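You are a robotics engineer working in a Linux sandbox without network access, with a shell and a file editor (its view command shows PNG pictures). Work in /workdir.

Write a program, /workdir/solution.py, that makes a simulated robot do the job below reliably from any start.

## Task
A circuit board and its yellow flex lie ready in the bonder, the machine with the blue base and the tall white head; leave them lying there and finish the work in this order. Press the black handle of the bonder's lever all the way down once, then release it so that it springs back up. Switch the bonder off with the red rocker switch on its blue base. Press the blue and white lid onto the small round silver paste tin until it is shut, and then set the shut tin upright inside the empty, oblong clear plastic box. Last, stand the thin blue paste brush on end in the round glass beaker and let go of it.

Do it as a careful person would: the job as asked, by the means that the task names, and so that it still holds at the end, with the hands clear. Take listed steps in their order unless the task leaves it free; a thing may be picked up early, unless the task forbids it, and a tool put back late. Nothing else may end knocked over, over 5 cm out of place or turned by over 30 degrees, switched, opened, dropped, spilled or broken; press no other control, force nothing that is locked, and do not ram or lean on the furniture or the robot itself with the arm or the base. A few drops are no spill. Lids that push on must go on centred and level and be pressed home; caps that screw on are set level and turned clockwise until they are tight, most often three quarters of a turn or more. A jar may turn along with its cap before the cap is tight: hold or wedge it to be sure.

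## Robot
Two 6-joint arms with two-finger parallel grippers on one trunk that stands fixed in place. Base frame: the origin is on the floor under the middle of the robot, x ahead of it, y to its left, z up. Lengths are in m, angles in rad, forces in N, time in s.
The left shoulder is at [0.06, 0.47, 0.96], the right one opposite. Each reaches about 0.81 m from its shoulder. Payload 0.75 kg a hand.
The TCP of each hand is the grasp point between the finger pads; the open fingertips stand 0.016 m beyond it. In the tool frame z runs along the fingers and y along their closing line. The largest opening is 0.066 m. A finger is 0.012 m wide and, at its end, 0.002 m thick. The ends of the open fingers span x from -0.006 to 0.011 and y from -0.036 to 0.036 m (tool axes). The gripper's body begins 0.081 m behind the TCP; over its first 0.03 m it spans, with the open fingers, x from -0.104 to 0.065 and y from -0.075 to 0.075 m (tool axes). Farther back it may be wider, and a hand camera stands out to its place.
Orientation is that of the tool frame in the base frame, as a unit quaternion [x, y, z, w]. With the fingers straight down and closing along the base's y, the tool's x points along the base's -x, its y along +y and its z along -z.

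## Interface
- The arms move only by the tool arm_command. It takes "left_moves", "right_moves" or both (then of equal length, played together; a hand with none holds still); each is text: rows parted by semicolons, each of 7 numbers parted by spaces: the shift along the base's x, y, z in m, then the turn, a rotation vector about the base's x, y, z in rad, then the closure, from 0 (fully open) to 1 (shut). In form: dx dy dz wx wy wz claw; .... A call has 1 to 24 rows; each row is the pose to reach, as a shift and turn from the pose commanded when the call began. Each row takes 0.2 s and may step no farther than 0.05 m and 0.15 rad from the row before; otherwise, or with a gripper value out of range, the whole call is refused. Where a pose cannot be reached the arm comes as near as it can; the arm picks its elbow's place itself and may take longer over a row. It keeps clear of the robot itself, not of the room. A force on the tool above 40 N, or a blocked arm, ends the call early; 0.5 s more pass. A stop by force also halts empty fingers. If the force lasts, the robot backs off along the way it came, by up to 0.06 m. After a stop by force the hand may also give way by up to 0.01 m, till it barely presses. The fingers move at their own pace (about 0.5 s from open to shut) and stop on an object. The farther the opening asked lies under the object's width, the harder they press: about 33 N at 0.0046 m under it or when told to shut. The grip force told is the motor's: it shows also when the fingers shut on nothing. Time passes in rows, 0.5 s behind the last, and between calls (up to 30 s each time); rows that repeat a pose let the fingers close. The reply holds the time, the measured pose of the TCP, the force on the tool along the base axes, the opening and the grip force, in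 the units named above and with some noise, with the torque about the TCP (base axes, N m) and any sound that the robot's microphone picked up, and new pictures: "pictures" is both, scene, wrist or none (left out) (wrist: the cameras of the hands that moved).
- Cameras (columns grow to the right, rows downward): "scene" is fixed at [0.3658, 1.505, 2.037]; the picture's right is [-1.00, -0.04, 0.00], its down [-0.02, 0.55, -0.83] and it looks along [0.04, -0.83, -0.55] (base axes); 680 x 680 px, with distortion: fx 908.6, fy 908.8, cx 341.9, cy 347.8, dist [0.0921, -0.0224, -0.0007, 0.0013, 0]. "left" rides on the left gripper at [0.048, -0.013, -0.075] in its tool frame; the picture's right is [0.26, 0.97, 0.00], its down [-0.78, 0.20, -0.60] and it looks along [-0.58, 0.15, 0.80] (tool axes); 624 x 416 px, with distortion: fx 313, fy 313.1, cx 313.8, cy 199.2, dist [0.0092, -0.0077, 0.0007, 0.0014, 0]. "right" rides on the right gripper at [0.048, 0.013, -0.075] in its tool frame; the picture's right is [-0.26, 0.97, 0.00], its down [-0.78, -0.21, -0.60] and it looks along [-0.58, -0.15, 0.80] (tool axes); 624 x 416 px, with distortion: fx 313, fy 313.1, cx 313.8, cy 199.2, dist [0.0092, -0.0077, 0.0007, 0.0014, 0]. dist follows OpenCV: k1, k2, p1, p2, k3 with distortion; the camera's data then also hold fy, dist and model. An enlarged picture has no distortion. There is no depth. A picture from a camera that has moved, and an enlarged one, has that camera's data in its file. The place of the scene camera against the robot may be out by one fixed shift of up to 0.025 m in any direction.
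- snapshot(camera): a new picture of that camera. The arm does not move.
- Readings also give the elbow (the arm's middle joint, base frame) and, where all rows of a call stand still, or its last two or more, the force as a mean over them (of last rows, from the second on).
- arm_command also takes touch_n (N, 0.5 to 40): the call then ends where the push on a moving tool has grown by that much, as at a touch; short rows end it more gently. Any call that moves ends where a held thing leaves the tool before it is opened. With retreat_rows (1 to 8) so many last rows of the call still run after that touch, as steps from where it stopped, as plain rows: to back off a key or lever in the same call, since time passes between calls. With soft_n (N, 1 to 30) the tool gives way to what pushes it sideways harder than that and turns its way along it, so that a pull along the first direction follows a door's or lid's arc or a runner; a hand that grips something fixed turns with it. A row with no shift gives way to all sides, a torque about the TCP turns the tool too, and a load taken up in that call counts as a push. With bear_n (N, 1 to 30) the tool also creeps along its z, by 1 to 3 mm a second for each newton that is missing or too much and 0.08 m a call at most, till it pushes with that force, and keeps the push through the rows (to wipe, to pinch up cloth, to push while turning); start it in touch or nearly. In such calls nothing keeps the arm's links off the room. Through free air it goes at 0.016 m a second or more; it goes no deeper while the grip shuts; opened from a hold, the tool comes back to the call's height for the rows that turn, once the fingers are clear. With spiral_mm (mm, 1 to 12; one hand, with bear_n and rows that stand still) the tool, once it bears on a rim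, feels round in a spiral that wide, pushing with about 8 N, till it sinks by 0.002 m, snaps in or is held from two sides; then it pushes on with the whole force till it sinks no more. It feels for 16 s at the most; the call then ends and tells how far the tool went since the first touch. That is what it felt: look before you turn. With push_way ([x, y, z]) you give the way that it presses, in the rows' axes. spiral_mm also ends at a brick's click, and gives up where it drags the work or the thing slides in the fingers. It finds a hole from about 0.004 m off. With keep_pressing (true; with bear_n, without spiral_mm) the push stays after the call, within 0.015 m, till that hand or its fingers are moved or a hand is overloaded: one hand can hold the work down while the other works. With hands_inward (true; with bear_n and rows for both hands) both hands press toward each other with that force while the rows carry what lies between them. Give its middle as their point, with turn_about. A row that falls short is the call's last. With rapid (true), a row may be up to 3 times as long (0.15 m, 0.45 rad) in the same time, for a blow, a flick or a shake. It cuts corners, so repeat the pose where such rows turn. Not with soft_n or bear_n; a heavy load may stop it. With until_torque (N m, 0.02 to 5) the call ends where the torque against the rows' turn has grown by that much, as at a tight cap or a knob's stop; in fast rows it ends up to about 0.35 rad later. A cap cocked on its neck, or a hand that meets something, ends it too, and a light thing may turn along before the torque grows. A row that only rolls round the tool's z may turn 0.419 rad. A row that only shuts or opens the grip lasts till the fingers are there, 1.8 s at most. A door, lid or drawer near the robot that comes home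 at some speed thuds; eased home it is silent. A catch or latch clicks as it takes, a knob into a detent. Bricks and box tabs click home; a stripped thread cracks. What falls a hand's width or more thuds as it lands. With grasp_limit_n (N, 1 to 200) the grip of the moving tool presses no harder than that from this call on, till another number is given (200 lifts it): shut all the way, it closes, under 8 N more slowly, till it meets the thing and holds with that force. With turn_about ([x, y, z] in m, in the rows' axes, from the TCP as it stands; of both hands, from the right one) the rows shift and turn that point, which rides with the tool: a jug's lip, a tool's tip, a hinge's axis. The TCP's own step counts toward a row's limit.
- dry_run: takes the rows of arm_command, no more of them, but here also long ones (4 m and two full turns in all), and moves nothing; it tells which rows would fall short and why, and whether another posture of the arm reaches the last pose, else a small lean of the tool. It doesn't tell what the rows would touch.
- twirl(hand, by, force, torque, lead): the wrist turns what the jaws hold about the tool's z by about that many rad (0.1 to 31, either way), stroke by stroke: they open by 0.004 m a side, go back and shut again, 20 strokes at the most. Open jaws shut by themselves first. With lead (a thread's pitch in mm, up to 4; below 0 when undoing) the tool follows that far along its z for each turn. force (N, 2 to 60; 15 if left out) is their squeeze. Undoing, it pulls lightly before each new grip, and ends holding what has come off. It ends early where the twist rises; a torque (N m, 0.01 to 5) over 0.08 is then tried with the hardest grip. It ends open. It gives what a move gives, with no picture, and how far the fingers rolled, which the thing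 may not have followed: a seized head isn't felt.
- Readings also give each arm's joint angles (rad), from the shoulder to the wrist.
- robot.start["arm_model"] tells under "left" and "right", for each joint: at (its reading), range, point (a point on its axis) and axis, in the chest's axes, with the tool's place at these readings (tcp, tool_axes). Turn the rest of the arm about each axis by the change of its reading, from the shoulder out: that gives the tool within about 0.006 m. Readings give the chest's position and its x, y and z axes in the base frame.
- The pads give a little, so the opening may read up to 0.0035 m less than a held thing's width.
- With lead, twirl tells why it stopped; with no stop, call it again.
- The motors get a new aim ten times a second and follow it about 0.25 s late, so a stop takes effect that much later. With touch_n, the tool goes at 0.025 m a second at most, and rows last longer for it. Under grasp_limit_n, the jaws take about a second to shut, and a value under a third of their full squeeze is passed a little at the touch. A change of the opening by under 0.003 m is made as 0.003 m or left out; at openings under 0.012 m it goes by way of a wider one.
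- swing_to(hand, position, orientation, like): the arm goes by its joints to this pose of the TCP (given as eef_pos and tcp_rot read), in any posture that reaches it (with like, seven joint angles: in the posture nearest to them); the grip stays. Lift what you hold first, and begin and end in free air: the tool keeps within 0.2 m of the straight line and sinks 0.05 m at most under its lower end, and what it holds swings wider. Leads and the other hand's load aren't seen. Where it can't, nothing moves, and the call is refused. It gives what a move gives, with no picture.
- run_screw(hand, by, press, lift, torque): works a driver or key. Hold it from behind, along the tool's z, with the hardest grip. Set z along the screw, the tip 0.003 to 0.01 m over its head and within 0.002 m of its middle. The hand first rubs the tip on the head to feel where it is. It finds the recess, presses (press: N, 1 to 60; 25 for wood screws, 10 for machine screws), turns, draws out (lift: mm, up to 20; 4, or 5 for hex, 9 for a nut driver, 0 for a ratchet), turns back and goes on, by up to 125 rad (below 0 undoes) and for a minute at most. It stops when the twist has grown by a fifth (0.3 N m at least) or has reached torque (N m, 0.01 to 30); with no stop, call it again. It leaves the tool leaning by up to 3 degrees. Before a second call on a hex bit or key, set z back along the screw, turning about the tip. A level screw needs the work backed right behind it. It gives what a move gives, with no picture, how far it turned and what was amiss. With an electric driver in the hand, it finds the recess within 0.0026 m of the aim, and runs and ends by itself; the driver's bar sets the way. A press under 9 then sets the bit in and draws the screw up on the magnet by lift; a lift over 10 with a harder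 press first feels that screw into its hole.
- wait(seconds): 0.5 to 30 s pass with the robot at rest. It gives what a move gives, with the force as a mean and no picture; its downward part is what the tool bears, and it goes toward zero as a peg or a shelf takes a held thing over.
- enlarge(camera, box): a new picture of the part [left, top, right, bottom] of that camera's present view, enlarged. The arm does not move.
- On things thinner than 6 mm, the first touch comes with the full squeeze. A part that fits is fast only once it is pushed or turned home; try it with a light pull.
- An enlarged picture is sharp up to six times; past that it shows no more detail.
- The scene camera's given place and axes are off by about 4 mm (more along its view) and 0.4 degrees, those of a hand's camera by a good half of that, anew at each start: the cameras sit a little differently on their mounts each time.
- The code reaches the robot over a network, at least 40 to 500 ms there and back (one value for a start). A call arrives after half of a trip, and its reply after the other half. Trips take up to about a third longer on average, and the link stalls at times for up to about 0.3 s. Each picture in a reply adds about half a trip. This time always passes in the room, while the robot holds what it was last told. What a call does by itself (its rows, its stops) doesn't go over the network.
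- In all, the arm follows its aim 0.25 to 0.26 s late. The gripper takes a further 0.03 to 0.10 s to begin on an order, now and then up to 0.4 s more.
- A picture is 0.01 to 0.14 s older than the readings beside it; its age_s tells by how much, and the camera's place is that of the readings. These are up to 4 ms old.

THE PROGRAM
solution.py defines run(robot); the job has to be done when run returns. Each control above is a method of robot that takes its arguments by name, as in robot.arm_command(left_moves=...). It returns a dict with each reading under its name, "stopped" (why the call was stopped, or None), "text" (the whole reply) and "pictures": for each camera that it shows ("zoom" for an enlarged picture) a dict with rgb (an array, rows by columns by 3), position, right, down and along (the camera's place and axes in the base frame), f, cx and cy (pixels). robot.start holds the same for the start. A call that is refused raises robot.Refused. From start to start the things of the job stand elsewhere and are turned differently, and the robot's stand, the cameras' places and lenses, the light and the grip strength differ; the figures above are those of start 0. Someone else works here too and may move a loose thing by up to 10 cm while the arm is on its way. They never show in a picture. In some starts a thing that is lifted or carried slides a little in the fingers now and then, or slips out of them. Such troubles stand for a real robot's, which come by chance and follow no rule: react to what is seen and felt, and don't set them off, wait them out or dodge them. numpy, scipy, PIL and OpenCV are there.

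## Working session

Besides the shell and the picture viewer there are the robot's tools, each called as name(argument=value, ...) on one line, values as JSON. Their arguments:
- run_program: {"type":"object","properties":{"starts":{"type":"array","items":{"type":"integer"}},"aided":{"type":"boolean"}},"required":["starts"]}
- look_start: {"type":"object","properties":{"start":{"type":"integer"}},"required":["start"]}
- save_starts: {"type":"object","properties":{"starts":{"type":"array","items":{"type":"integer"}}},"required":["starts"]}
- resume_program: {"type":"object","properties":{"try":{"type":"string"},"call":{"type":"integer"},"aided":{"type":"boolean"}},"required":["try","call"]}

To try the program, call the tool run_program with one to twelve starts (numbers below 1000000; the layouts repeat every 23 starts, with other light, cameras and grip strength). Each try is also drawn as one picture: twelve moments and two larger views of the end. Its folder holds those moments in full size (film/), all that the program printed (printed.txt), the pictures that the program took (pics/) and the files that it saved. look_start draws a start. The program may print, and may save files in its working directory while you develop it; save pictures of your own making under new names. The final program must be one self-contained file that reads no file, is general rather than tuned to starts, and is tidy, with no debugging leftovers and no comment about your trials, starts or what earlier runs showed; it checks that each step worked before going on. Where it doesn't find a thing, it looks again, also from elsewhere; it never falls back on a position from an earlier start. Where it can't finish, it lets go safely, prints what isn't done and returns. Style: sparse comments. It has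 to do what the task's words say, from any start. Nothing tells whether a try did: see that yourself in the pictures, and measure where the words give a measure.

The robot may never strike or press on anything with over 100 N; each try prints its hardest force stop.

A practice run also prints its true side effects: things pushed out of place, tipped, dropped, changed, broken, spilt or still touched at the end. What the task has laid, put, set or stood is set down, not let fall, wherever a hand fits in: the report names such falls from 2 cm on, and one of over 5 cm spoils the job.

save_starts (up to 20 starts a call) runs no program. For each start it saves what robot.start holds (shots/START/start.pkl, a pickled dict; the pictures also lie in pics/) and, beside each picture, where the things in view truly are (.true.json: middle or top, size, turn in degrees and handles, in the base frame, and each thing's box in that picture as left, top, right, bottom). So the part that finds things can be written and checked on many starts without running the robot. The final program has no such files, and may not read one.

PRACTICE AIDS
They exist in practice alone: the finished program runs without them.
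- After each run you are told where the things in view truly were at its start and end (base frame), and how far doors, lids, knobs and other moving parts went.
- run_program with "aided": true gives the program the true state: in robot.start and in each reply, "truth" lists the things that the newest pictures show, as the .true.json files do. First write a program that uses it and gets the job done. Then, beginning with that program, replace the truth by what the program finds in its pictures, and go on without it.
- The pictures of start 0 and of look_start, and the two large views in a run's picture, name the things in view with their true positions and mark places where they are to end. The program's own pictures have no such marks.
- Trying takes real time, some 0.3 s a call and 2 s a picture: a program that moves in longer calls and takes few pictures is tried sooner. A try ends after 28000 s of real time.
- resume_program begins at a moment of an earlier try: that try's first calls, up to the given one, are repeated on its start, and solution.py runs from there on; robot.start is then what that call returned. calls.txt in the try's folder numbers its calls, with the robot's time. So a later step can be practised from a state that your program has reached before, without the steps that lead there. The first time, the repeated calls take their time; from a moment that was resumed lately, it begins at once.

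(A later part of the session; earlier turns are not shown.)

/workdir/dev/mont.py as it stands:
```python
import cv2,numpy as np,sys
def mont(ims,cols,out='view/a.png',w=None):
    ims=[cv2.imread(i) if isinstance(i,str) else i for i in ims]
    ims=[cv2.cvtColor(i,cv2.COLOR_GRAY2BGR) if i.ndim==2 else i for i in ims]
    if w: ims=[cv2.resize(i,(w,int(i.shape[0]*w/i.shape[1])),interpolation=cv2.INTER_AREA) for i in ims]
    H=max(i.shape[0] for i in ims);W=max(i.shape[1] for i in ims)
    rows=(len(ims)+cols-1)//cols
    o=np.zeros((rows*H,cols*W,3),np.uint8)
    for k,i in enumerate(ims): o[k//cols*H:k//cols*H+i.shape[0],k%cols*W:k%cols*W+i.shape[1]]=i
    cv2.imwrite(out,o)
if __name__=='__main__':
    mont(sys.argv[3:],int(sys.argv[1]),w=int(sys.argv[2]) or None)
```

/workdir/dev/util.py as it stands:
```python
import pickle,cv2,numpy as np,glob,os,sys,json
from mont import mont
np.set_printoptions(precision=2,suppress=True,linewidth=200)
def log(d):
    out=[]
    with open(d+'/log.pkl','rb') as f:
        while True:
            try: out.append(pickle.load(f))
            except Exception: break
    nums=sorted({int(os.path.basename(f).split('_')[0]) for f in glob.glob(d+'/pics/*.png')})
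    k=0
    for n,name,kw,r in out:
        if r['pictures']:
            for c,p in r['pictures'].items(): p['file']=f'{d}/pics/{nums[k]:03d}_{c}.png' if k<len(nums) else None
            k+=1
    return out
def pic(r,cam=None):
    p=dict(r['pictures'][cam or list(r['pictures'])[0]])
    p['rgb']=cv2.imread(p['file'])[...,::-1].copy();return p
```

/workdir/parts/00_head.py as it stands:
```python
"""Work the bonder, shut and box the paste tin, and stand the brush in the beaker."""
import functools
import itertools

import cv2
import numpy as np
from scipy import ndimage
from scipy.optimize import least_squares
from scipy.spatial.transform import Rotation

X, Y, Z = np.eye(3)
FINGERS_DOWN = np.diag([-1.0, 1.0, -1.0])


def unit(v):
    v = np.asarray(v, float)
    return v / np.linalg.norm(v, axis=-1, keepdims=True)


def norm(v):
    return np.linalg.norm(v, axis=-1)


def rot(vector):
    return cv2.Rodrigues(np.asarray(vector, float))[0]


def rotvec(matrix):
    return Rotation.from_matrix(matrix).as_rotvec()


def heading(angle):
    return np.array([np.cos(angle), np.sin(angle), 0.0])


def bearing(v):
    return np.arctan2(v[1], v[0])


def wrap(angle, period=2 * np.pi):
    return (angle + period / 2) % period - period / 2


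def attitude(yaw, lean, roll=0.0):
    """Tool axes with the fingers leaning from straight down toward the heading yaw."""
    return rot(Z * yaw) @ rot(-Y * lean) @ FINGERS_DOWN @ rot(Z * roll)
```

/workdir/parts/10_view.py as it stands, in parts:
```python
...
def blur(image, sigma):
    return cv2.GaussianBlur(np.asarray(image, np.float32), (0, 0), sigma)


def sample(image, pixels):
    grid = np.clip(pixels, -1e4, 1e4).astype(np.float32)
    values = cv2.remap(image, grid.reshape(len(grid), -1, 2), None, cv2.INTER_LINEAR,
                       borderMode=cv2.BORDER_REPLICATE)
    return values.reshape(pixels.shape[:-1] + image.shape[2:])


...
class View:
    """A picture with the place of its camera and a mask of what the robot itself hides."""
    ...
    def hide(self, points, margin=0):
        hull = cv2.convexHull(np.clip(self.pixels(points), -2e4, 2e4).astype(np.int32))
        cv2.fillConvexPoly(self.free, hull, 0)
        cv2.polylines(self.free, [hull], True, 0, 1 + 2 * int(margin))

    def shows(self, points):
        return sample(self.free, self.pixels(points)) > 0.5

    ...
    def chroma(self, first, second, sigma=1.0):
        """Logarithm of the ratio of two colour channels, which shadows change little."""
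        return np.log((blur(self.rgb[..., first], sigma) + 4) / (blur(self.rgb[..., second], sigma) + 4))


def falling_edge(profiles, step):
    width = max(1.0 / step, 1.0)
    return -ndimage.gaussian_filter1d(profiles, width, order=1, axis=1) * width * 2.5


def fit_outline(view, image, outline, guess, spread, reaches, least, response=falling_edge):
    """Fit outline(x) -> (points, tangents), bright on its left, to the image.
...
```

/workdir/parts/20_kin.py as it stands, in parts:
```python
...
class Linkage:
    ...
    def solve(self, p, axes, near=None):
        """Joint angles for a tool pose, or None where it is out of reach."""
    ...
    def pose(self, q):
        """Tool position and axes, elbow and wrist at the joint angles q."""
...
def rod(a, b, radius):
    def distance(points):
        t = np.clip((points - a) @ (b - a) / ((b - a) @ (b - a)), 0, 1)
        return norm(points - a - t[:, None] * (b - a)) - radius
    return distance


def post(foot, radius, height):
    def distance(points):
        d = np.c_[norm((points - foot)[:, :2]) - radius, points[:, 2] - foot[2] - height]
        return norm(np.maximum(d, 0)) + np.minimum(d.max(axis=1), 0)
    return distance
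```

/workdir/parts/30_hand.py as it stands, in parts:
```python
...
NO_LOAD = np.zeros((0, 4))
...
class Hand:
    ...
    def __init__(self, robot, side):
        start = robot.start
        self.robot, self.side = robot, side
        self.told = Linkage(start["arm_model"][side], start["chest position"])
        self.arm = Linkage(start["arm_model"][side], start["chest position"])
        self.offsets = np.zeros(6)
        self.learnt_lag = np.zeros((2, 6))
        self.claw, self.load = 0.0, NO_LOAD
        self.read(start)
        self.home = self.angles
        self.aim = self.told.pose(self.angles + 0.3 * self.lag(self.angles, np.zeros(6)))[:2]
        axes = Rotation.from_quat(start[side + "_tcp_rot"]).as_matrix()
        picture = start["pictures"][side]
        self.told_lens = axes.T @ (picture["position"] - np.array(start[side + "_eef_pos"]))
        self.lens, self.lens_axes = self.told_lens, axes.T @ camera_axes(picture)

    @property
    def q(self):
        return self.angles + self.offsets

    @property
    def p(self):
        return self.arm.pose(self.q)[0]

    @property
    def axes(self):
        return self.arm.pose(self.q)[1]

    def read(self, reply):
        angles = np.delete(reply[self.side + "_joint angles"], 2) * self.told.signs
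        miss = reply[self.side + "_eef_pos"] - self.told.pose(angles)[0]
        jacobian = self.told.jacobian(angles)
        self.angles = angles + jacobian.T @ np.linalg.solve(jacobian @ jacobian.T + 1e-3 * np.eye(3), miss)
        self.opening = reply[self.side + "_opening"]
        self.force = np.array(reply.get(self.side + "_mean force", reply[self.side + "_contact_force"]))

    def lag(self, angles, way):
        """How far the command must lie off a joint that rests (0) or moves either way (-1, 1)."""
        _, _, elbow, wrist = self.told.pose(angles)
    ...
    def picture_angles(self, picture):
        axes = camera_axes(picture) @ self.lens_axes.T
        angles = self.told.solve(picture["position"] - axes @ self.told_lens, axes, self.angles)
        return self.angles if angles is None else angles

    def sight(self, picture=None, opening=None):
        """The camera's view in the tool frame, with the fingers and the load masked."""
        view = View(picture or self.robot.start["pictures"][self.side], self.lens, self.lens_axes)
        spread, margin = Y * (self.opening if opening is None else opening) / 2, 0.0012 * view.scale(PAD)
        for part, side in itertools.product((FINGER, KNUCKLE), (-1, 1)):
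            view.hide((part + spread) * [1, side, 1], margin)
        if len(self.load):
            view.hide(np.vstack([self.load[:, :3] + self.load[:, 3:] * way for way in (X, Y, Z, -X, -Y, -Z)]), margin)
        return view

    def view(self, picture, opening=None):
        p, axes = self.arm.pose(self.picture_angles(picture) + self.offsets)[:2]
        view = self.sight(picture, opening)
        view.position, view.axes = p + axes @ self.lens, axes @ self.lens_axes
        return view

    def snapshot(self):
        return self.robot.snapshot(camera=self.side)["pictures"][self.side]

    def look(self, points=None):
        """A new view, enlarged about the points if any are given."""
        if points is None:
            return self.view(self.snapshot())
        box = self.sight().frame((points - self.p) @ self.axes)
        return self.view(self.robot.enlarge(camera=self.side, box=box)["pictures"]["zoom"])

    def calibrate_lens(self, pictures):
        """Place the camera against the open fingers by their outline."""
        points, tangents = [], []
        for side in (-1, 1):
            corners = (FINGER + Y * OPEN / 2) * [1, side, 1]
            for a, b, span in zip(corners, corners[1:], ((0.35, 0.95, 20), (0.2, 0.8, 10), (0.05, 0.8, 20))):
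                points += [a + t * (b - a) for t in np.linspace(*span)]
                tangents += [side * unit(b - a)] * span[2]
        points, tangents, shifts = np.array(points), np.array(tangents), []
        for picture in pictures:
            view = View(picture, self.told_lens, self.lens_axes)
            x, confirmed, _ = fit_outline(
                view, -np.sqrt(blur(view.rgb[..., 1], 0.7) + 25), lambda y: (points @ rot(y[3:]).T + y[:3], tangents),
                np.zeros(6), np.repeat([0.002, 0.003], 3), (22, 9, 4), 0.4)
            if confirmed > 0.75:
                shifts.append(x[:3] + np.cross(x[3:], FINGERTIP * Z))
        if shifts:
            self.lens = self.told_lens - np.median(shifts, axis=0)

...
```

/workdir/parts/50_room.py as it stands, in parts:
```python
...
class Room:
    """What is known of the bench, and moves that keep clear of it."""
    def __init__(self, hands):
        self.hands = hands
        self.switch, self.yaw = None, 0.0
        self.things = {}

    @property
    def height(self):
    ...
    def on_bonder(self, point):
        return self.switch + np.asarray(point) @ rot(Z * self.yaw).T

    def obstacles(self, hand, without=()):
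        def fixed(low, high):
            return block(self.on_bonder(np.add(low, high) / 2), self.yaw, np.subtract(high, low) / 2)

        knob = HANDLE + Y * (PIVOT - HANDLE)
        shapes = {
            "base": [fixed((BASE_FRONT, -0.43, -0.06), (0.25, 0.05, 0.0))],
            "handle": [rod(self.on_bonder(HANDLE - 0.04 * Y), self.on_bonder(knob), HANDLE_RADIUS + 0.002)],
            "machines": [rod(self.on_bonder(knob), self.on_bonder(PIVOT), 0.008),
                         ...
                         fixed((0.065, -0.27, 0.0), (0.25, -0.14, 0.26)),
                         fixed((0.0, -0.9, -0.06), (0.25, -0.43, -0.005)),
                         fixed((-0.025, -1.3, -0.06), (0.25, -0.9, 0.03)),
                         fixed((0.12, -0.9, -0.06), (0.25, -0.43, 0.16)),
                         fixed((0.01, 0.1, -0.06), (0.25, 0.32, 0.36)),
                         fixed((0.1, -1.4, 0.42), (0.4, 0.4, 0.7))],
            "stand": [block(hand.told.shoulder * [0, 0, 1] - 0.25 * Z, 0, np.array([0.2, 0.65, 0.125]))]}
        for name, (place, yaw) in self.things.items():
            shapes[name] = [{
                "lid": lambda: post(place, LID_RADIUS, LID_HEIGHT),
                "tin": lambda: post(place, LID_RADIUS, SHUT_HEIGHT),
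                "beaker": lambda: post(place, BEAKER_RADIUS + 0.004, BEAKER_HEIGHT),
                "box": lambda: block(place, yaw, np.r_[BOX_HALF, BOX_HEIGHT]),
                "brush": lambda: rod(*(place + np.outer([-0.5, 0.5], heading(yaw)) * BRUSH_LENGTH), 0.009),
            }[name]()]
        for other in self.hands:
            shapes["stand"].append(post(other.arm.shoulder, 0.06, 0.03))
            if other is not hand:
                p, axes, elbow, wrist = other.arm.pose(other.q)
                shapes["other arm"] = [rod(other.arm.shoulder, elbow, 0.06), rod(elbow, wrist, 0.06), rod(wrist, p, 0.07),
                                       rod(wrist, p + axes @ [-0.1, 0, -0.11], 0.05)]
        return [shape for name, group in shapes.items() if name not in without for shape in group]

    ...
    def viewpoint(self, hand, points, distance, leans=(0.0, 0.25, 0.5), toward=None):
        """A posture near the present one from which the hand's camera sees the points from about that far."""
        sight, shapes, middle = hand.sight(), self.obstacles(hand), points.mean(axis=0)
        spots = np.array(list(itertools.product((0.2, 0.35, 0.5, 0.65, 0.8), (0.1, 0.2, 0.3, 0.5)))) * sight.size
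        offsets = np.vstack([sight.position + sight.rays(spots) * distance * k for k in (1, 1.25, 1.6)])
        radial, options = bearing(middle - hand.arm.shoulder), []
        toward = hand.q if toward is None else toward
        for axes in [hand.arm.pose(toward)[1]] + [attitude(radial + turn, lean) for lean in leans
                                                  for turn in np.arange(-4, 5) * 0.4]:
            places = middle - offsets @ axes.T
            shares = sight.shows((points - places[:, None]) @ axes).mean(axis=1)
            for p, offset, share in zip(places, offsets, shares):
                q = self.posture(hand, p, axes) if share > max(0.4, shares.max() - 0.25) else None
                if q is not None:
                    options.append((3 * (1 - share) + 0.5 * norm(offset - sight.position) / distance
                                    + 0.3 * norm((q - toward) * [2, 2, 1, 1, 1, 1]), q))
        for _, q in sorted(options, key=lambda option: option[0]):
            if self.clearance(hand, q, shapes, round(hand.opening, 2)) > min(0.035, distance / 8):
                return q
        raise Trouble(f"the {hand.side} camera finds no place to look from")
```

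```bash
cd /workdir && cp -r parts parts_bak1 && cat > parts/05_sizes.py <<'E'


# ---------------------------------------------------------------- sizes of the things

LID_RADIUS, LID_HEIGHT, LABEL_RADIUS = 0.028, 0.009, 0.02305
TIN_RADIUS, TIN_HEIGHT, SHUT_HEIGHT = 0.0246, 0.016, 0.018
BOX_HALF, BOX_CORNER, BOX_HEIGHT, BOX_FLOOR = np.array([0.078, 0.042]), 0.022, 0.06, 0.004
BEAKER_RADIUS, BEAKER_HEIGHT, BEAKER_FLOOR = 0.0343, 0.094, 0.006
BRUSH_END, BRUSH_FERRULE, BRUSH_BRISTLES, BRUSH_RADIUS = 0.1125, 0.052, 0.082, 0.0045

# The bonder's parts, from its switch: x toward its back, y to the left, z up.
SWITCH_HEIGHT, BASE_FRONT = 0.058, -0.03
HANDLE, HANDLE_RADIUS, HANDLE_HALF = np.array([-0.045, -0.293, 0.337]), 0.015, 0.045
PIVOT, LEVER_TRAVEL = np.array([0.105, -0.258, 0.232]), np.radians(62)


def circle(radius, count=72):
    angles = (np.arange(count) + 0.01) * 2 * np.pi / count
    return radius * np.c_[np.cos(angles), np.sin(angles), np.zeros(count)]


def evenly(ring, count):
    ring = np.vstack([ring, ring[:1]])
    run = np.r_[0, np.cumsum(norm(np.diff(ring, axis=0)))]
    return np.array([np.interp(np.arange(count) * run[-1] / count, run, column) for column in ring.T]).T


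def tangents_of(ring):
    return unit(np.roll(ring, -1, axis=0) - np.roll(ring, 1, axis=0))


# Each loose thing's outline, about its foot. The brush's x runs toward the bristles.
HEIGHT = {"lid": LID_HEIGHT, "tin": TIN_HEIGHT, "shut tin": SHUT_HEIGHT,
          "box": BOX_HEIGHT, "beaker": BEAKER_HEIGHT, "brush": BRUSH_RADIUS}
OUTLINE = {"lid": circle(LABEL_RADIUS), "tin": circle(TIN_RADIUS), "shut tin": circle(LABEL_RADIUS),
           "box": evenly(circle(BOX_CORNER) + np.sign(circle(1)) * np.r_[BOX_HALF - BOX_CORNER, 0], 96),
           "beaker": circle(BEAKER_RADIUS), "brush": np.outer(np.linspace(-BRUSH_END, BRUSH_END, 45), X)}
LABELLED = ("lid", "shut tin")


def outline_of(name, place, yaw=0.0):
    return place + HEIGHT[name] * Z + OUTLINE[name] @ rot(Z * yaw).T


def body_of(name):
    """Balls (x, y, z, radius) that cover a thing that can be carried."""
    radius = BRUSH_RADIUS if name == "brush" else HEIGHT[name] / 2
    centres = (OUTLINE[name][::2] if name == "brush" else circle(LID_RADIUS - radius, 16)) + radius * Z
    return np.c_[centres, np.full(len(centres), radius)]
E
cat >> parts/00_head.py <<'E'


def turn_onto(a, b):
    """The least turn that takes the direction a onto b."""
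    axis = np.cross(a, b)
    return rot(axis * np.arctan2(norm(axis), a @ b) / max(norm(axis), 1e-12))
E
cat > parts/40_find.py <<'E'


# ---------------------------------------------------------------- finding things

CELL, BORDER = 0.002, 50
FIELD = np.array([[-0.29, -1.02], [0.03, 0.2]])


def feature(view, name):
    """An image in which the thing's face, rim or handle is bright."""
    if name in LABELLED:
        return view.chroma(1, 2, 0.7)
    if name == "brush":
        return view.chroma(2, 1, 0.7)
    if name == "tin":
        return view.chroma(0, 1)
    return np.log(blur(view.rgb[..., 0], 0.7) + 8) if name == "box" else -np.log(blur(view.rgb[..., 1], 0.6) + 8)


def votes(plan, seen, outlines, gap, contrast, ridge):
    """For each of the outlines and each cell of a plan, how much of it shows there as a ridge or a step."""
    def shifted(image, offset):
        return cv2.warpAffine(image, np.c_[np.eye(2), -offset[1::-1] / CELL], image.shape[::-1])

    responses = []
    for outward in circle(gap, 24)[:12 if ridge else 24]:
        inner, outer = shifted(plan, -outward), shifted(plan, outward)
        rise = plan - np.maximum(inner, outer) if ridge else inner - outer
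        response = np.clip(rise / contrast - 0.2, 0, 1) * shifted(seen, outward) * shifted(seen, -outward)
        responses.append((cv2.dilate(response, np.ones((3, 3))) * 3 + response) / 4 if ridge else response)
    rows, columns = np.array(plan.shape) - 2 * BORDER
    totals = np.zeros((len(outlines), rows, columns), np.float32)
    for total, outline in zip(totals, outlines):
        ways = tangents_of(outline)
        bins = np.round(np.arctan2(-ways[:, 0], ways[:, 1]) * 12 / np.pi).astype(int) % len(responses)
        for (i, j), k in zip(np.round(outline[:, :2] / CELL).astype(int) + BORDER, bins):
            total += responses[k][i:i + rows, j:j + columns]
    return totals / len(outlines[0])


def candidates(view, name, room):
    """The likeliest (place, yaw) of a loose thing on the free strip of the bench."""
    xs, ys = (low + (np.arange(2 * (round((high - low) / CELL) + 2 * BORDER)) / 2 - BORDER - 0.25) * CELL
              for low, high in FIELD.T)
    level = [HEIGHT[name] - SWITCH_HEIGHT]
    pixels = view.pixels(room.on_bonder(np.stack(np.meshgrid(xs, ys, level, indexing="ij"), axis=-1)[:, :, 0]))
    yaws = np.arange(48) * np.pi / 48 if name in ("box", "brush") else np.zeros(1)

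    def from_above(image):
        return cv2.resize(sample(image, pixels), None, fx=0.5, fy=0.5, interpolation=cv2.INTER_AREA)

    def tally(kind):
        outline = OUTLINE[kind][::2] * (0.72 if kind == "brush" else 1)
        gap, contrast, ridge = {"lid": (0.0025, 0.3, False), "tin": (0.004, 0.2, False), "box": (0.0055, 0.06, True),
                                "beaker": (0.0035, 0.12, True), "brush": (0.011, 0.25, True)}[kind]
        return votes(from_above(feature(view, kind)), from_above(view.free),
                     [outline @ rot(Z * yaw).T for yaw in yaws], gap, contrast, ridge)

    scores = tally("lid" if name in LABELLED else name)
    best = scores.max(axis=0)
    if name == "tin":
        best -= np.maximum(cv2.dilate(tally("lid")[0], np.ones((7, 7))) - 0.25, 0) * 2
    found = []
    for _ in range(3):
        i, j = np.unravel_index(blur(best, 0.8).argmax(), best.shape)
        if best[i, j] < 0.3:
            break
        place = room.on_bonder(np.r_[FIELD[0] + CELL * np.array([i, j]), -SWITCH_HEIGHT])
        yaw = room.yaw + yaws[scores[:, i, j].argmax()]
        if name == "brush":
            found += [(place + heading(way) * (BRUSH_END - BRUSH_FERRULE) / 2, way) for way in (yaw, yaw - np.pi)]
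        else:
            found.append((place, yaw))
        cv2.circle(best, (int(j), int(i)), 20 if name in ("box", "brush") else 10, -1, -1)
    return found


def ridge_response(width):
    def response(profiles, step):
        smooth = ndimage.gaussian_filter1d(profiles, max(0.3 * width, 0.7) / step, axis=1)
        k = int(np.clip(1.2 * width / step, 2, 28))
        padded = np.pad(smooth, ((0, 0), (k, k)), mode="edge")
        return smooth - np.maximum(padded[:, :-2 * k], padded[:, 2 * k:])
    return response


def white_to_blue(profiles, step):
    return np.minimum(falling_edge(profiles[..., 0], step), 4 * falling_edge(profiles[..., 1], step))


def fit_rim(view, name, place, frame, lean=1e-4, slack=0.006):
    """Fit a thing's rim or label near a guess. Gives its foot, its axes and the share in view, or None."""
    points, tangents = OUTLINE[name], tangents_of(OUTLINE[name])
    centre = place + HEIGHT[name] * frame[:, 2]

    def outline(x, size=1.0):
        turn = (rot(x[3:]) @ frame).T
        return centre + x[:3] + size * points @ turn, tangents @ turn

    scale = view.scale(centre)
    image, least, response, width = feature(view, name), 0.05, falling_edge, 0.0
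    if name in LABELLED:
        red = blur(view.rgb[..., 0], 0.7)
        white = max(np.percentile(sample(red, view.pixels(outline(np.zeros(6), 0.7)[0])), 70), 20)
        image, least, response = np.dstack([red / white, image]), 0.06, white_to_blue
    elif name != "tin":
        width = (0.004 if name == "box" else 0.0018) * scale
        least, response = 0.02 if name == "box" else 0.06, ridge_response(width)
    reaches = [max(reach * scale, floor) + 1.2 * width for reach, floor in ((slack, 5), (0.0027, 4), (0.0007, 3))]
    spread = np.array([0.01, 0.01, 0.01, lean, lean, 0.1 if name == "box" else 1e-4])
    x, confirmed, visible = fit_outline(view, image, outline, np.zeros(6), spread, reaches, least, response)
    if confirmed < max(0.3, visible * (0.55 if name == "beaker" else 0.7)):
        return None
    if name == "tin":
        inside, outside = (sample(view.chroma(2, 1), view.pixels(outline(x, size)[0])) for size in (0.9, 1.1))
        if np.median(outside - inside) > 0.25:
            return None
    frame = rot(x[3:]) @ frame
    return centre + x[:3] - HEIGHT[name] * frame[:, 2], frame, visible


def fit_brush(view, middle, axis, normal, turn=0.12):
    """Fit the brush in a plane near a guess. Gives its middle, its axis and the share in view, or None."""
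    along, across = np.arange(-75, 76) * 0.002, np.arange(-45, 46) * 0.001
    handle, bristles = (along > -BRUSH_END) & (along < BRUSH_FERRULE), np.abs(along - BRUSH_BRISTLES - 0.012) < 0.011
    colours = np.dstack([view.chroma(2, 1, 0.7) / 0.2, view.chroma(0, 2, 0.7) / 0.5])
    fits = []
    for angle in np.arange(-turn, turn, 0.015):
        way = rot(normal * angle) @ axis
        points = middle + along[:, None, None] * way + across[:, None] * np.cross(normal, way)
        pixels = view.pixels(points)
        strip, seen = sample(colours, pixels), sample(view.free, pixels)
        ridge = np.clip(strip - np.maximum(np.roll(strip, 12, 1), np.roll(strip, -12, 1)), 0, 1) * seen[..., None]
        evidence = ridge + ndimage.gaussian_filter1d(ridge, 3, axis=1) - 0.6 * seen[..., None]
        score = sum(ndimage.correlate1d(evidence[..., k], part * 1.0, axis=0, mode="constant")
                    for k, part in enumerate((handle, bristles))) - (along[:, None] / 0.012) ** 2
        i, j = np.unravel_index(score.argmax(), score.shape)
        fits.append((score[i, j], points[i, j], way, np.roll(ridge[:, j], 75 - i, 0) > 0.4, np.roll(seen[:, j], 75 - i)))
    _, middle, axis, shown, seen = max(fits, key=lambda fit: fit[0])
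    if shown[handle, 0].mean() < max(0.2, 0.65 * seen[handle].mean()):
        return None
    return middle, axis, min(seen[handle].mean(), 0.5 + shown[bristles, 1].mean())


def measure(view, name, place, yaw, in_view=0.3):
    """The place and yaw of a thing that rests near the guess, or None."""
    if view.shows(outline_of(name, place, yaw)).mean() < 0.8 * in_view:
        return None
    if name == "brush":
        fit = fit_brush(view, place + BRUSH_RADIUS * Z, heading(yaw), Z)
        return (fit[0] - BRUSH_RADIUS * Z, bearing(fit[1])) if fit and fit[2] > in_view else None
    fit = fit_rim(view, name, place, rot(Z * yaw))
    return (fit[0], bearing(fit[1][:, 0])) if fit and fit[2] > in_view and abs(fit[0][2] - place[2]) < 0.02 else None


def fit_handle(view, centre, yaw):
    """The middle of the lever's handle if it is near the guess, or None."""
    ring = circle(HANDLE_RADIUS, 24) @ rot(X * np.pi / 2)
    ends = np.vstack([ring + HANDLE_HALF * Y, ring - HANDLE_HALF * Y]) @ rot(Z * yaw).T
    hull = cv2.convexHull(view.pixels(centre + ends).astype(np.float32), clockwise=True, returnPoints=False)
    points = evenly(ends[hull[:, 0]], 90)
    reaches = np.maximum(np.array([0.014, 0.005, 0.002]) * view.scale(centre), 3)
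    x, confirmed, _ = fit_outline(view, -np.log(blur(view.rgb.mean(axis=2), 1) + 12),
                                  lambda y: (y + points, tangents_of(points)), centre, np.full(3, 0.006), reaches, 0.08)
    return x if confirmed > 0.6 else None


def switch_spots(view):
    """Pixels of whole red patches that are set in blue, the clearest first."""
    red, blue = view.chroma(0, 1), view.chroma(2, 0) - 2 * np.maximum(0.22 - view.chroma(2, 1), 0)
    mask = ((red > 0.5) & (view.chroma(1, 2) < 0.35) & (view.rgb[..., 0] > 30)).astype(np.uint8)
    _, _, stats, centres = cv2.connectedComponentsWithStats(cv2.morphologyEx(mask, cv2.MORPH_CLOSE, np.ones((5, 5))))
    spots = []
    for area, centre in zip(stats[1:, 4], centres[1:]):
        around = centre + circle(1.25 * np.sqrt(area) + 2, 24)[:, :2]
        share = np.mean(sample(blue, around) > 0.5)
        if area >= 20 and share > 0.5 and sample(view.free, around).min() > 0.5:
            spots.append((share, centre))
    return [centre for _, centre in sorted(spots, key=lambda spot: -spot[0])]


def switch_marks(view, switch):
    """The places of the O and the I on the rocker, as if they lay level with its middle, or None."""
    steps = np.arange(-110, 111) * 0.0002
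    grid = switch + steps[:, None, None] * X + steps[:, None] * Y
    redness = sample(view.chroma(0, 1), view.pixels(grid))
    red = (redness > max(0.3, 0.5 * np.percentile(redness, 96))).astype(np.uint8)
    count, labels, stats, _ = cv2.connectedComponentsWithStats(red)
    if count < 2:
        return None
    rocker = np.zeros_like(red)
    cv2.fillConvexPoly(rocker, cv2.convexHull(cv2.findNonZero(np.uint8(labels == 1 + stats[1:, 4].argmax()))), 1)
    labels, count = ndimage.label(ndimage.binary_fill_holes(cv2.erode(rocker, np.ones((5, 5))) > red))
    marks = sorted((labels == k for k in range(1, count + 1)), key=lambda mark: -mark.sum())[:2]
    places = [grid[mark].mean(axis=0) for mark in marks]
    return places if count > 1 and 0.007 < norm(places[0] - places[1]) < 0.022 else None


def bonder_yaw(views, switch):
    """The turn at which the blue front of the base lies against the green bench."""
    yaws, along = np.radians(np.arange(-90, 90, 0.5)), np.linspace(-0.41, 0.03, 45)
    strips = np.array([np.c_[np.full(45, BASE_FRONT + x), along, np.full(45, z)]
                       for x, z in ((0.008, -0.008), (0.03, -0.008), (0.052, -0.008), (-0.012, -SWITCH_HEIGHT))])
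    scores = np.zeros(len(yaws))
    for view in views:
        blue = np.clip((np.minimum(view.chroma(2, 1), view.chroma(1, 0)) - 0.15) / 0.15, 0, 1) * view.free
        points = switch + np.array([strips @ rot(Z * yaw).T for yaw in yaws])
        scores += sample(blue, view.pixels(points)).sum(axis=2) @ [1, 1, 1, -1]
    return yaws[ndimage.gaussian_filter1d(scores, 2).argmax()]


def locate_switch(views, within):
    """The point where most of the views agree on seeing the switch, or None."""
    sights = [(view.position, view.rays(spot)) for view in views for spot in switch_spots(view)[:2]]
    origins, rays = np.reshape(sights, (-1, 2, 3)).transpose(1, 0, 2)
    across = np.eye(3) - rays[:, :, None] * rays[:, None]

    def meet(chosen):
        return np.linalg.solve(across[chosen].sum(axis=0), np.einsum("nij,nj->i", across[chosen], origins[chosen]))

    groups = [norm(np.einsum("nij,nj->ni", across, meet([i, j]) - origins)) < within
              for i, j in itertools.combinations(range(len(rays)), 2)
              if norm(np.cross(rays[i], rays[j])) > 0.2 and norm(origins[i] - origins[j]) > 0.03]
    best = max(groups, key=np.sum, default=np.zeros(0))
    return meet(best) if best.sum() > 1 else None
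E
python3 - <<'E'
import re
p='/workdir/parts/20_kin.py';s=open(p).read()
s=s[:s.index('def post(')]+'''def post(foot, radius, height):
    return tub(foot, 0.0, np.zeros(2), 0.0, radius, height)


def tub(foot, yaw, half, corner, wall, height):
    """Upright walls that stand on a rectangle with round corners."""
    axes = rot(Z * yaw)

    def distance(points):
        flat = np.abs((points - foot) @ axes)[:, :2] - half + corner
        outside = norm(np.maximum(flat, 0)) + np.minimum(flat.max(axis=1), 0) - corner
        d = np.c_[np.abs(outside) - wall, points[:, 2] - foot[2] - height]
        return norm(np.maximum(d, 0)) + np.minimum(d.max(axis=1), 0)
    return distance
'''
open(p,'w').write(s)

p='/workdir/parts/30_hand.py';s=open(p).read()
s=s.replace("self.claw, self.load = 0.0, NO_LOAD","self.claw, self.heard = 0.0, \"\"\n        self.held, self.hold = None, None")
s=s.replace('''    def read(self, reply):
''','''    @property
    def held_pose(self):
        """Foot and axes of the held thing; hold is the tool's pose in that thing's frame."""
        frame = self.axes @ self.hold[1].T
        return self.p - frame @ self.hold[0], frame

    @property
    def load(self):
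        if not self.held:
            return NO_LOAD
        body = body_of(self.held)
        return np.c_[(body[:, :3] - self.hold[0]) @ self.hold[1], body[:, 3]]

    def read(self, reply):
''')
s=s.replace('''        self.opening = reply[self.side + "_opening"]
''','''        self.opening = reply[self.side + "_opening"]
        self.heard += reply.get("heard") or ""
''')
s=s.replace('''    def sight(self, picture=None, opening=None):''','''    def sight(self, picture=None, opening=None, at_load=False):''')
s=s.replace('''        if len(self.load):
            view.hide(np.vstack([self.load[:, :3] + self.load[:, 3:] * way for way in (X, Y, Z, -X, -Y, -Z)]), margin)
''','''        if self.held and not at_load:
            load = self.load
            view.hide(np.vstack([load[:, :3] + load[:, 3:] * way @ self.hold[1]
                                 for way in itertools.product((-0.8, 0.8), (-0.8, 0.8), (-1, 1))]), margin)
''')
s=s.replace('''    def view(self, picture, opening=None):
        p, axes = self.arm.pose(self.picture_angles(picture) + self.offsets)[:2]
        view = self.sight(picture, opening)
''','''    def view(self, picture, opening=None, at_load=False):
        p, axes = self.arm.pose(self.picture_angles(picture) + self.offsets)[:2]
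        view = self.sight(picture, opening, at_load)
''')
a=s.index('    def look(self');b=s.index('    def calibrate_lens')
s=s[:a]+'''    def look(self, points=None, at_load=False):
        """A new view, enlarged about the points if any are given."""
        if points is None:
            picture = self.snapshot()
        else:
            box = self.sight().frame((points - self.p) @ self.axes)
            picture = self.robot.enlarge(camera=self.side, box=box)["pictures"]["zoom"]
        self.angles = self.picture_angles(picture)
        return self.view(picture, at_load=at_load)

'''+s[b:]
open(p,'w').write(s)

p='/workdir/parts/50_room.py';s=open(p).read()
a=s.index('            shapes[name] = [{');b=s.index('        for other in self.hands:')
s=s[:a]+'''            if name == "brush":
                shapes[name] = [rod(*outline_of(name, place, yaw)[[0, -1]], BRUSH_RADIUS)]
            elif name == "box":
                shapes[name] = [tub(place, yaw, BOX_HALF, BOX_CORNER, 0.004, BOX_HEIGHT)]
            elif name == "beaker":
                shapes[name] = [tub(place, yaw, BEAKER_RADIUS, BEAKER_RADIUS, 0.005, BEAKER_HEIGHT)]
            else:
                shapes[name] = [post(place, LID_RADIUS, HEIGHT[name])]
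'''+s[b:]
s=s.replace('''        self.things = {}
''','''        self.things = {}
        self.loose = ["lid", "tin", "box", "brush", "beaker"]
''')
s=s.replace('''    def obstacles(self''','''    def survey(self, view, names=None):
        """Note where the view shows the loose things, and tell which it shows."""
        seen = []
        for name in names or self.loose:
            if name in [hand.held for hand in self.hands]:
                continue
            found = measure(view, name, *self.things[name], 0.6) if name in self.things else None
            for guess in () if found else candidates(view, name, self):
                found = found or measure(view, name, *guess, 0.7)
            if found:
                self.things[name] = found
                seen.append(name)
        return seen

    def obstacles(self''')
s=s.replace("(0.1, 0.2, 0.3, 0.5)","(0.1, 0.2, 0.3, 0.5, 0.7)")
open(p,'w').write(s)
E
cat > dev/t_rim.py <<'E'
import glob,time
exec(''.join(open(f).read() for f in sorted(glob.glob('parts/[0-9]*.py'))))
from util import *
def views(d):
    L=log(d);out=[];last=None;info={}
    for n,name,kw,r in L:
        if r['pictures']: last=r
        if name=='note' and 'things' in kw: info=kw
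        if name=='note' and 'view' in kw:
            v=View(pic(last),kw['position'],kw['axes']);v.free=np.unpackbits(kw['free'])[:v.free.size].reshape(v.free.shape).astype(np.float32)
            out.append((kw['view'],v))
    return out,info
def draw(im,v,P,col):
    for p in v.pixels(P): cv2.circle(im,(int(p[0]*16),int(p[1]*16)),20,col,-1,cv2.LINE_AA,4)
if __name__=='__main__':
    V,info=views('runs/007_start1');ims=[]
    room=Room([]);room.switch=info['switch']+Z*.002
    for name,v in V:
        if name=='handle':
            c=room.on_bonder(HANDLE);x=fit_handle(v,c,0);print(name,x if x is None else (x-c)*1000)
        elif name=='switch':
            m=switch_marks(v,room.switch);print(name,m and (np.array(m)-room.switch).ravel()*1000)
        else:
            pl,yaw=info['things'][name];m=measure(v,name,pl,yaw);print(name,m and ((m[0]-pl)*1000,round(m[1]-yaw,3)))
        room.things={};t=time.time();room.survey(v)
        print('    ',{k:((p-info['things'][k][0])*1000).round().tolist() for k,(p,y) in room.things.items()},round(time.time()-t,1))
E
python3 dev/t_rim.py
```

```text
handle None
     {} 0.9
handle None
     {} 0.8
switch [-7.95  1.09  0.    6.33  1.03 -0.  ]
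     {} 1.0
switch [-7.79  1.32 -0.    6.48  1.3   0.  ]
     {} 0.8
switch [-10.01   0.87   0.     6.8    1.29  -0.  ]
     {} 1.0
switch [-10.02   1.05   0.     6.75   1.43  -0.  ]
     {} 0.8
box (array([ 0.8 , -1.43, -3.76]), np.float64(0.02))
     {'tin': [3.0, -1.0, -2.0], 'box': [1.0, -1.0, -4.0]} 1.0
box (array([ 0.81, -1.19, -3.34]), np.float64(0.019))
     {'box': [1.0, -1.0, -3.0]} 0.9
tin (array([ 1.56, -1.09,  1.  ]), np.float64(-0.0))
     {'tin': [2.0, -1.0, 1.0]} 1.1
tin (array([ 1.91, -1.23,  1.17]), np.float64(-0.0))
     {'tin': [2.0, -1.0, 1.0]} 0.8
lid (array([ 4.45, -0.45,  0.44]), np.float64(0.0))
     {'lid': [4.0, -0.0, 0.0]} 1.0
lid (array([ 5.37, -0.87, -0.21]), np.float64(0.0))
     {'lid': [5.0, -1.0, -0.0]} 0.9
brush (array([11.64,  5.34,  0.  ]), np.float64(-0.03))
     {'lid': [4.0, -1.0, 6.0], 'brush': [11.0, 6.0, 0.0]} 1.5
brush (array([12.54,  7.12,  0.  ]), np.float64(-0.03))
     {'brush': [12.0, 7.0, 0.0]} 1.0
beaker (array([2.52, 3.02, 3.82]), np.float64(0.0))
     {'beaker': [3.0, 3.0, 4.0]} 1.3
beaker (array([2.6 , 3.14, 4.04]), np.float64(0.0))
     {'beaker': [3.0, 3.0, 4.0]} 1.0
```

```bash
cd /workdir && cat > dev/b2.py <<'E'
from t_rim import *
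V,info=views('runs/007_start1');ims=[]
room=Room([]);room.switch=info['switch']+Z*.002
for name,view in V[:2]:
    centre=room.on_bonder(HANDLE);yaw=0
    ring = circle(HANDLE_RADIUS, 24) @ rot(X * np.pi / 2)
    ends = np.vstack([ring + HANDLE_HALF * Y, ring - HANDLE_HALF * Y]) @ rot(Z * yaw).T
    hull = cv2.convexHull(view.pixels(centre + ends).astype(np.float32), clockwise=True, returnPoints=False)
    points = evenly(ends[hull[:, 0]], 90)
    reaches = np.maximum(np.array([0.014, 0.005, 0.002]) * view.scale(centre), 3)
    x, confirmed, vis = fit_outline(view, -np.log(blur(view.rgb.mean(axis=2), 1) + 12),
                                  lambda y: (y + points, tangents_of(points)), centre, np.full(3, 0.006), reaches, 0.08)
    print((x-centre)*1000,confirmed,vis,view.position-centre)
    im=view.rgb[...,::-1].astype(np.uint8).copy();draw(im,view,centre+points,(0,255,0));draw(im,view,x+points,(0,0,255));draw(im,view,x+points[:6],(255,255,0));draw(im,view,x+points[:1],(255,0,0));ims.append(im)
mont(ims,2)
E
python3 dev/b2.py
```

```text
[12.3   8.03  3.75] 0.5333333333333333 1.0 [-0.18 -0.04 -0.01]
[11.37  8.09  3.68] 0.5222222222222223 1.0 [-0.18 -0.04 -0.01]
```

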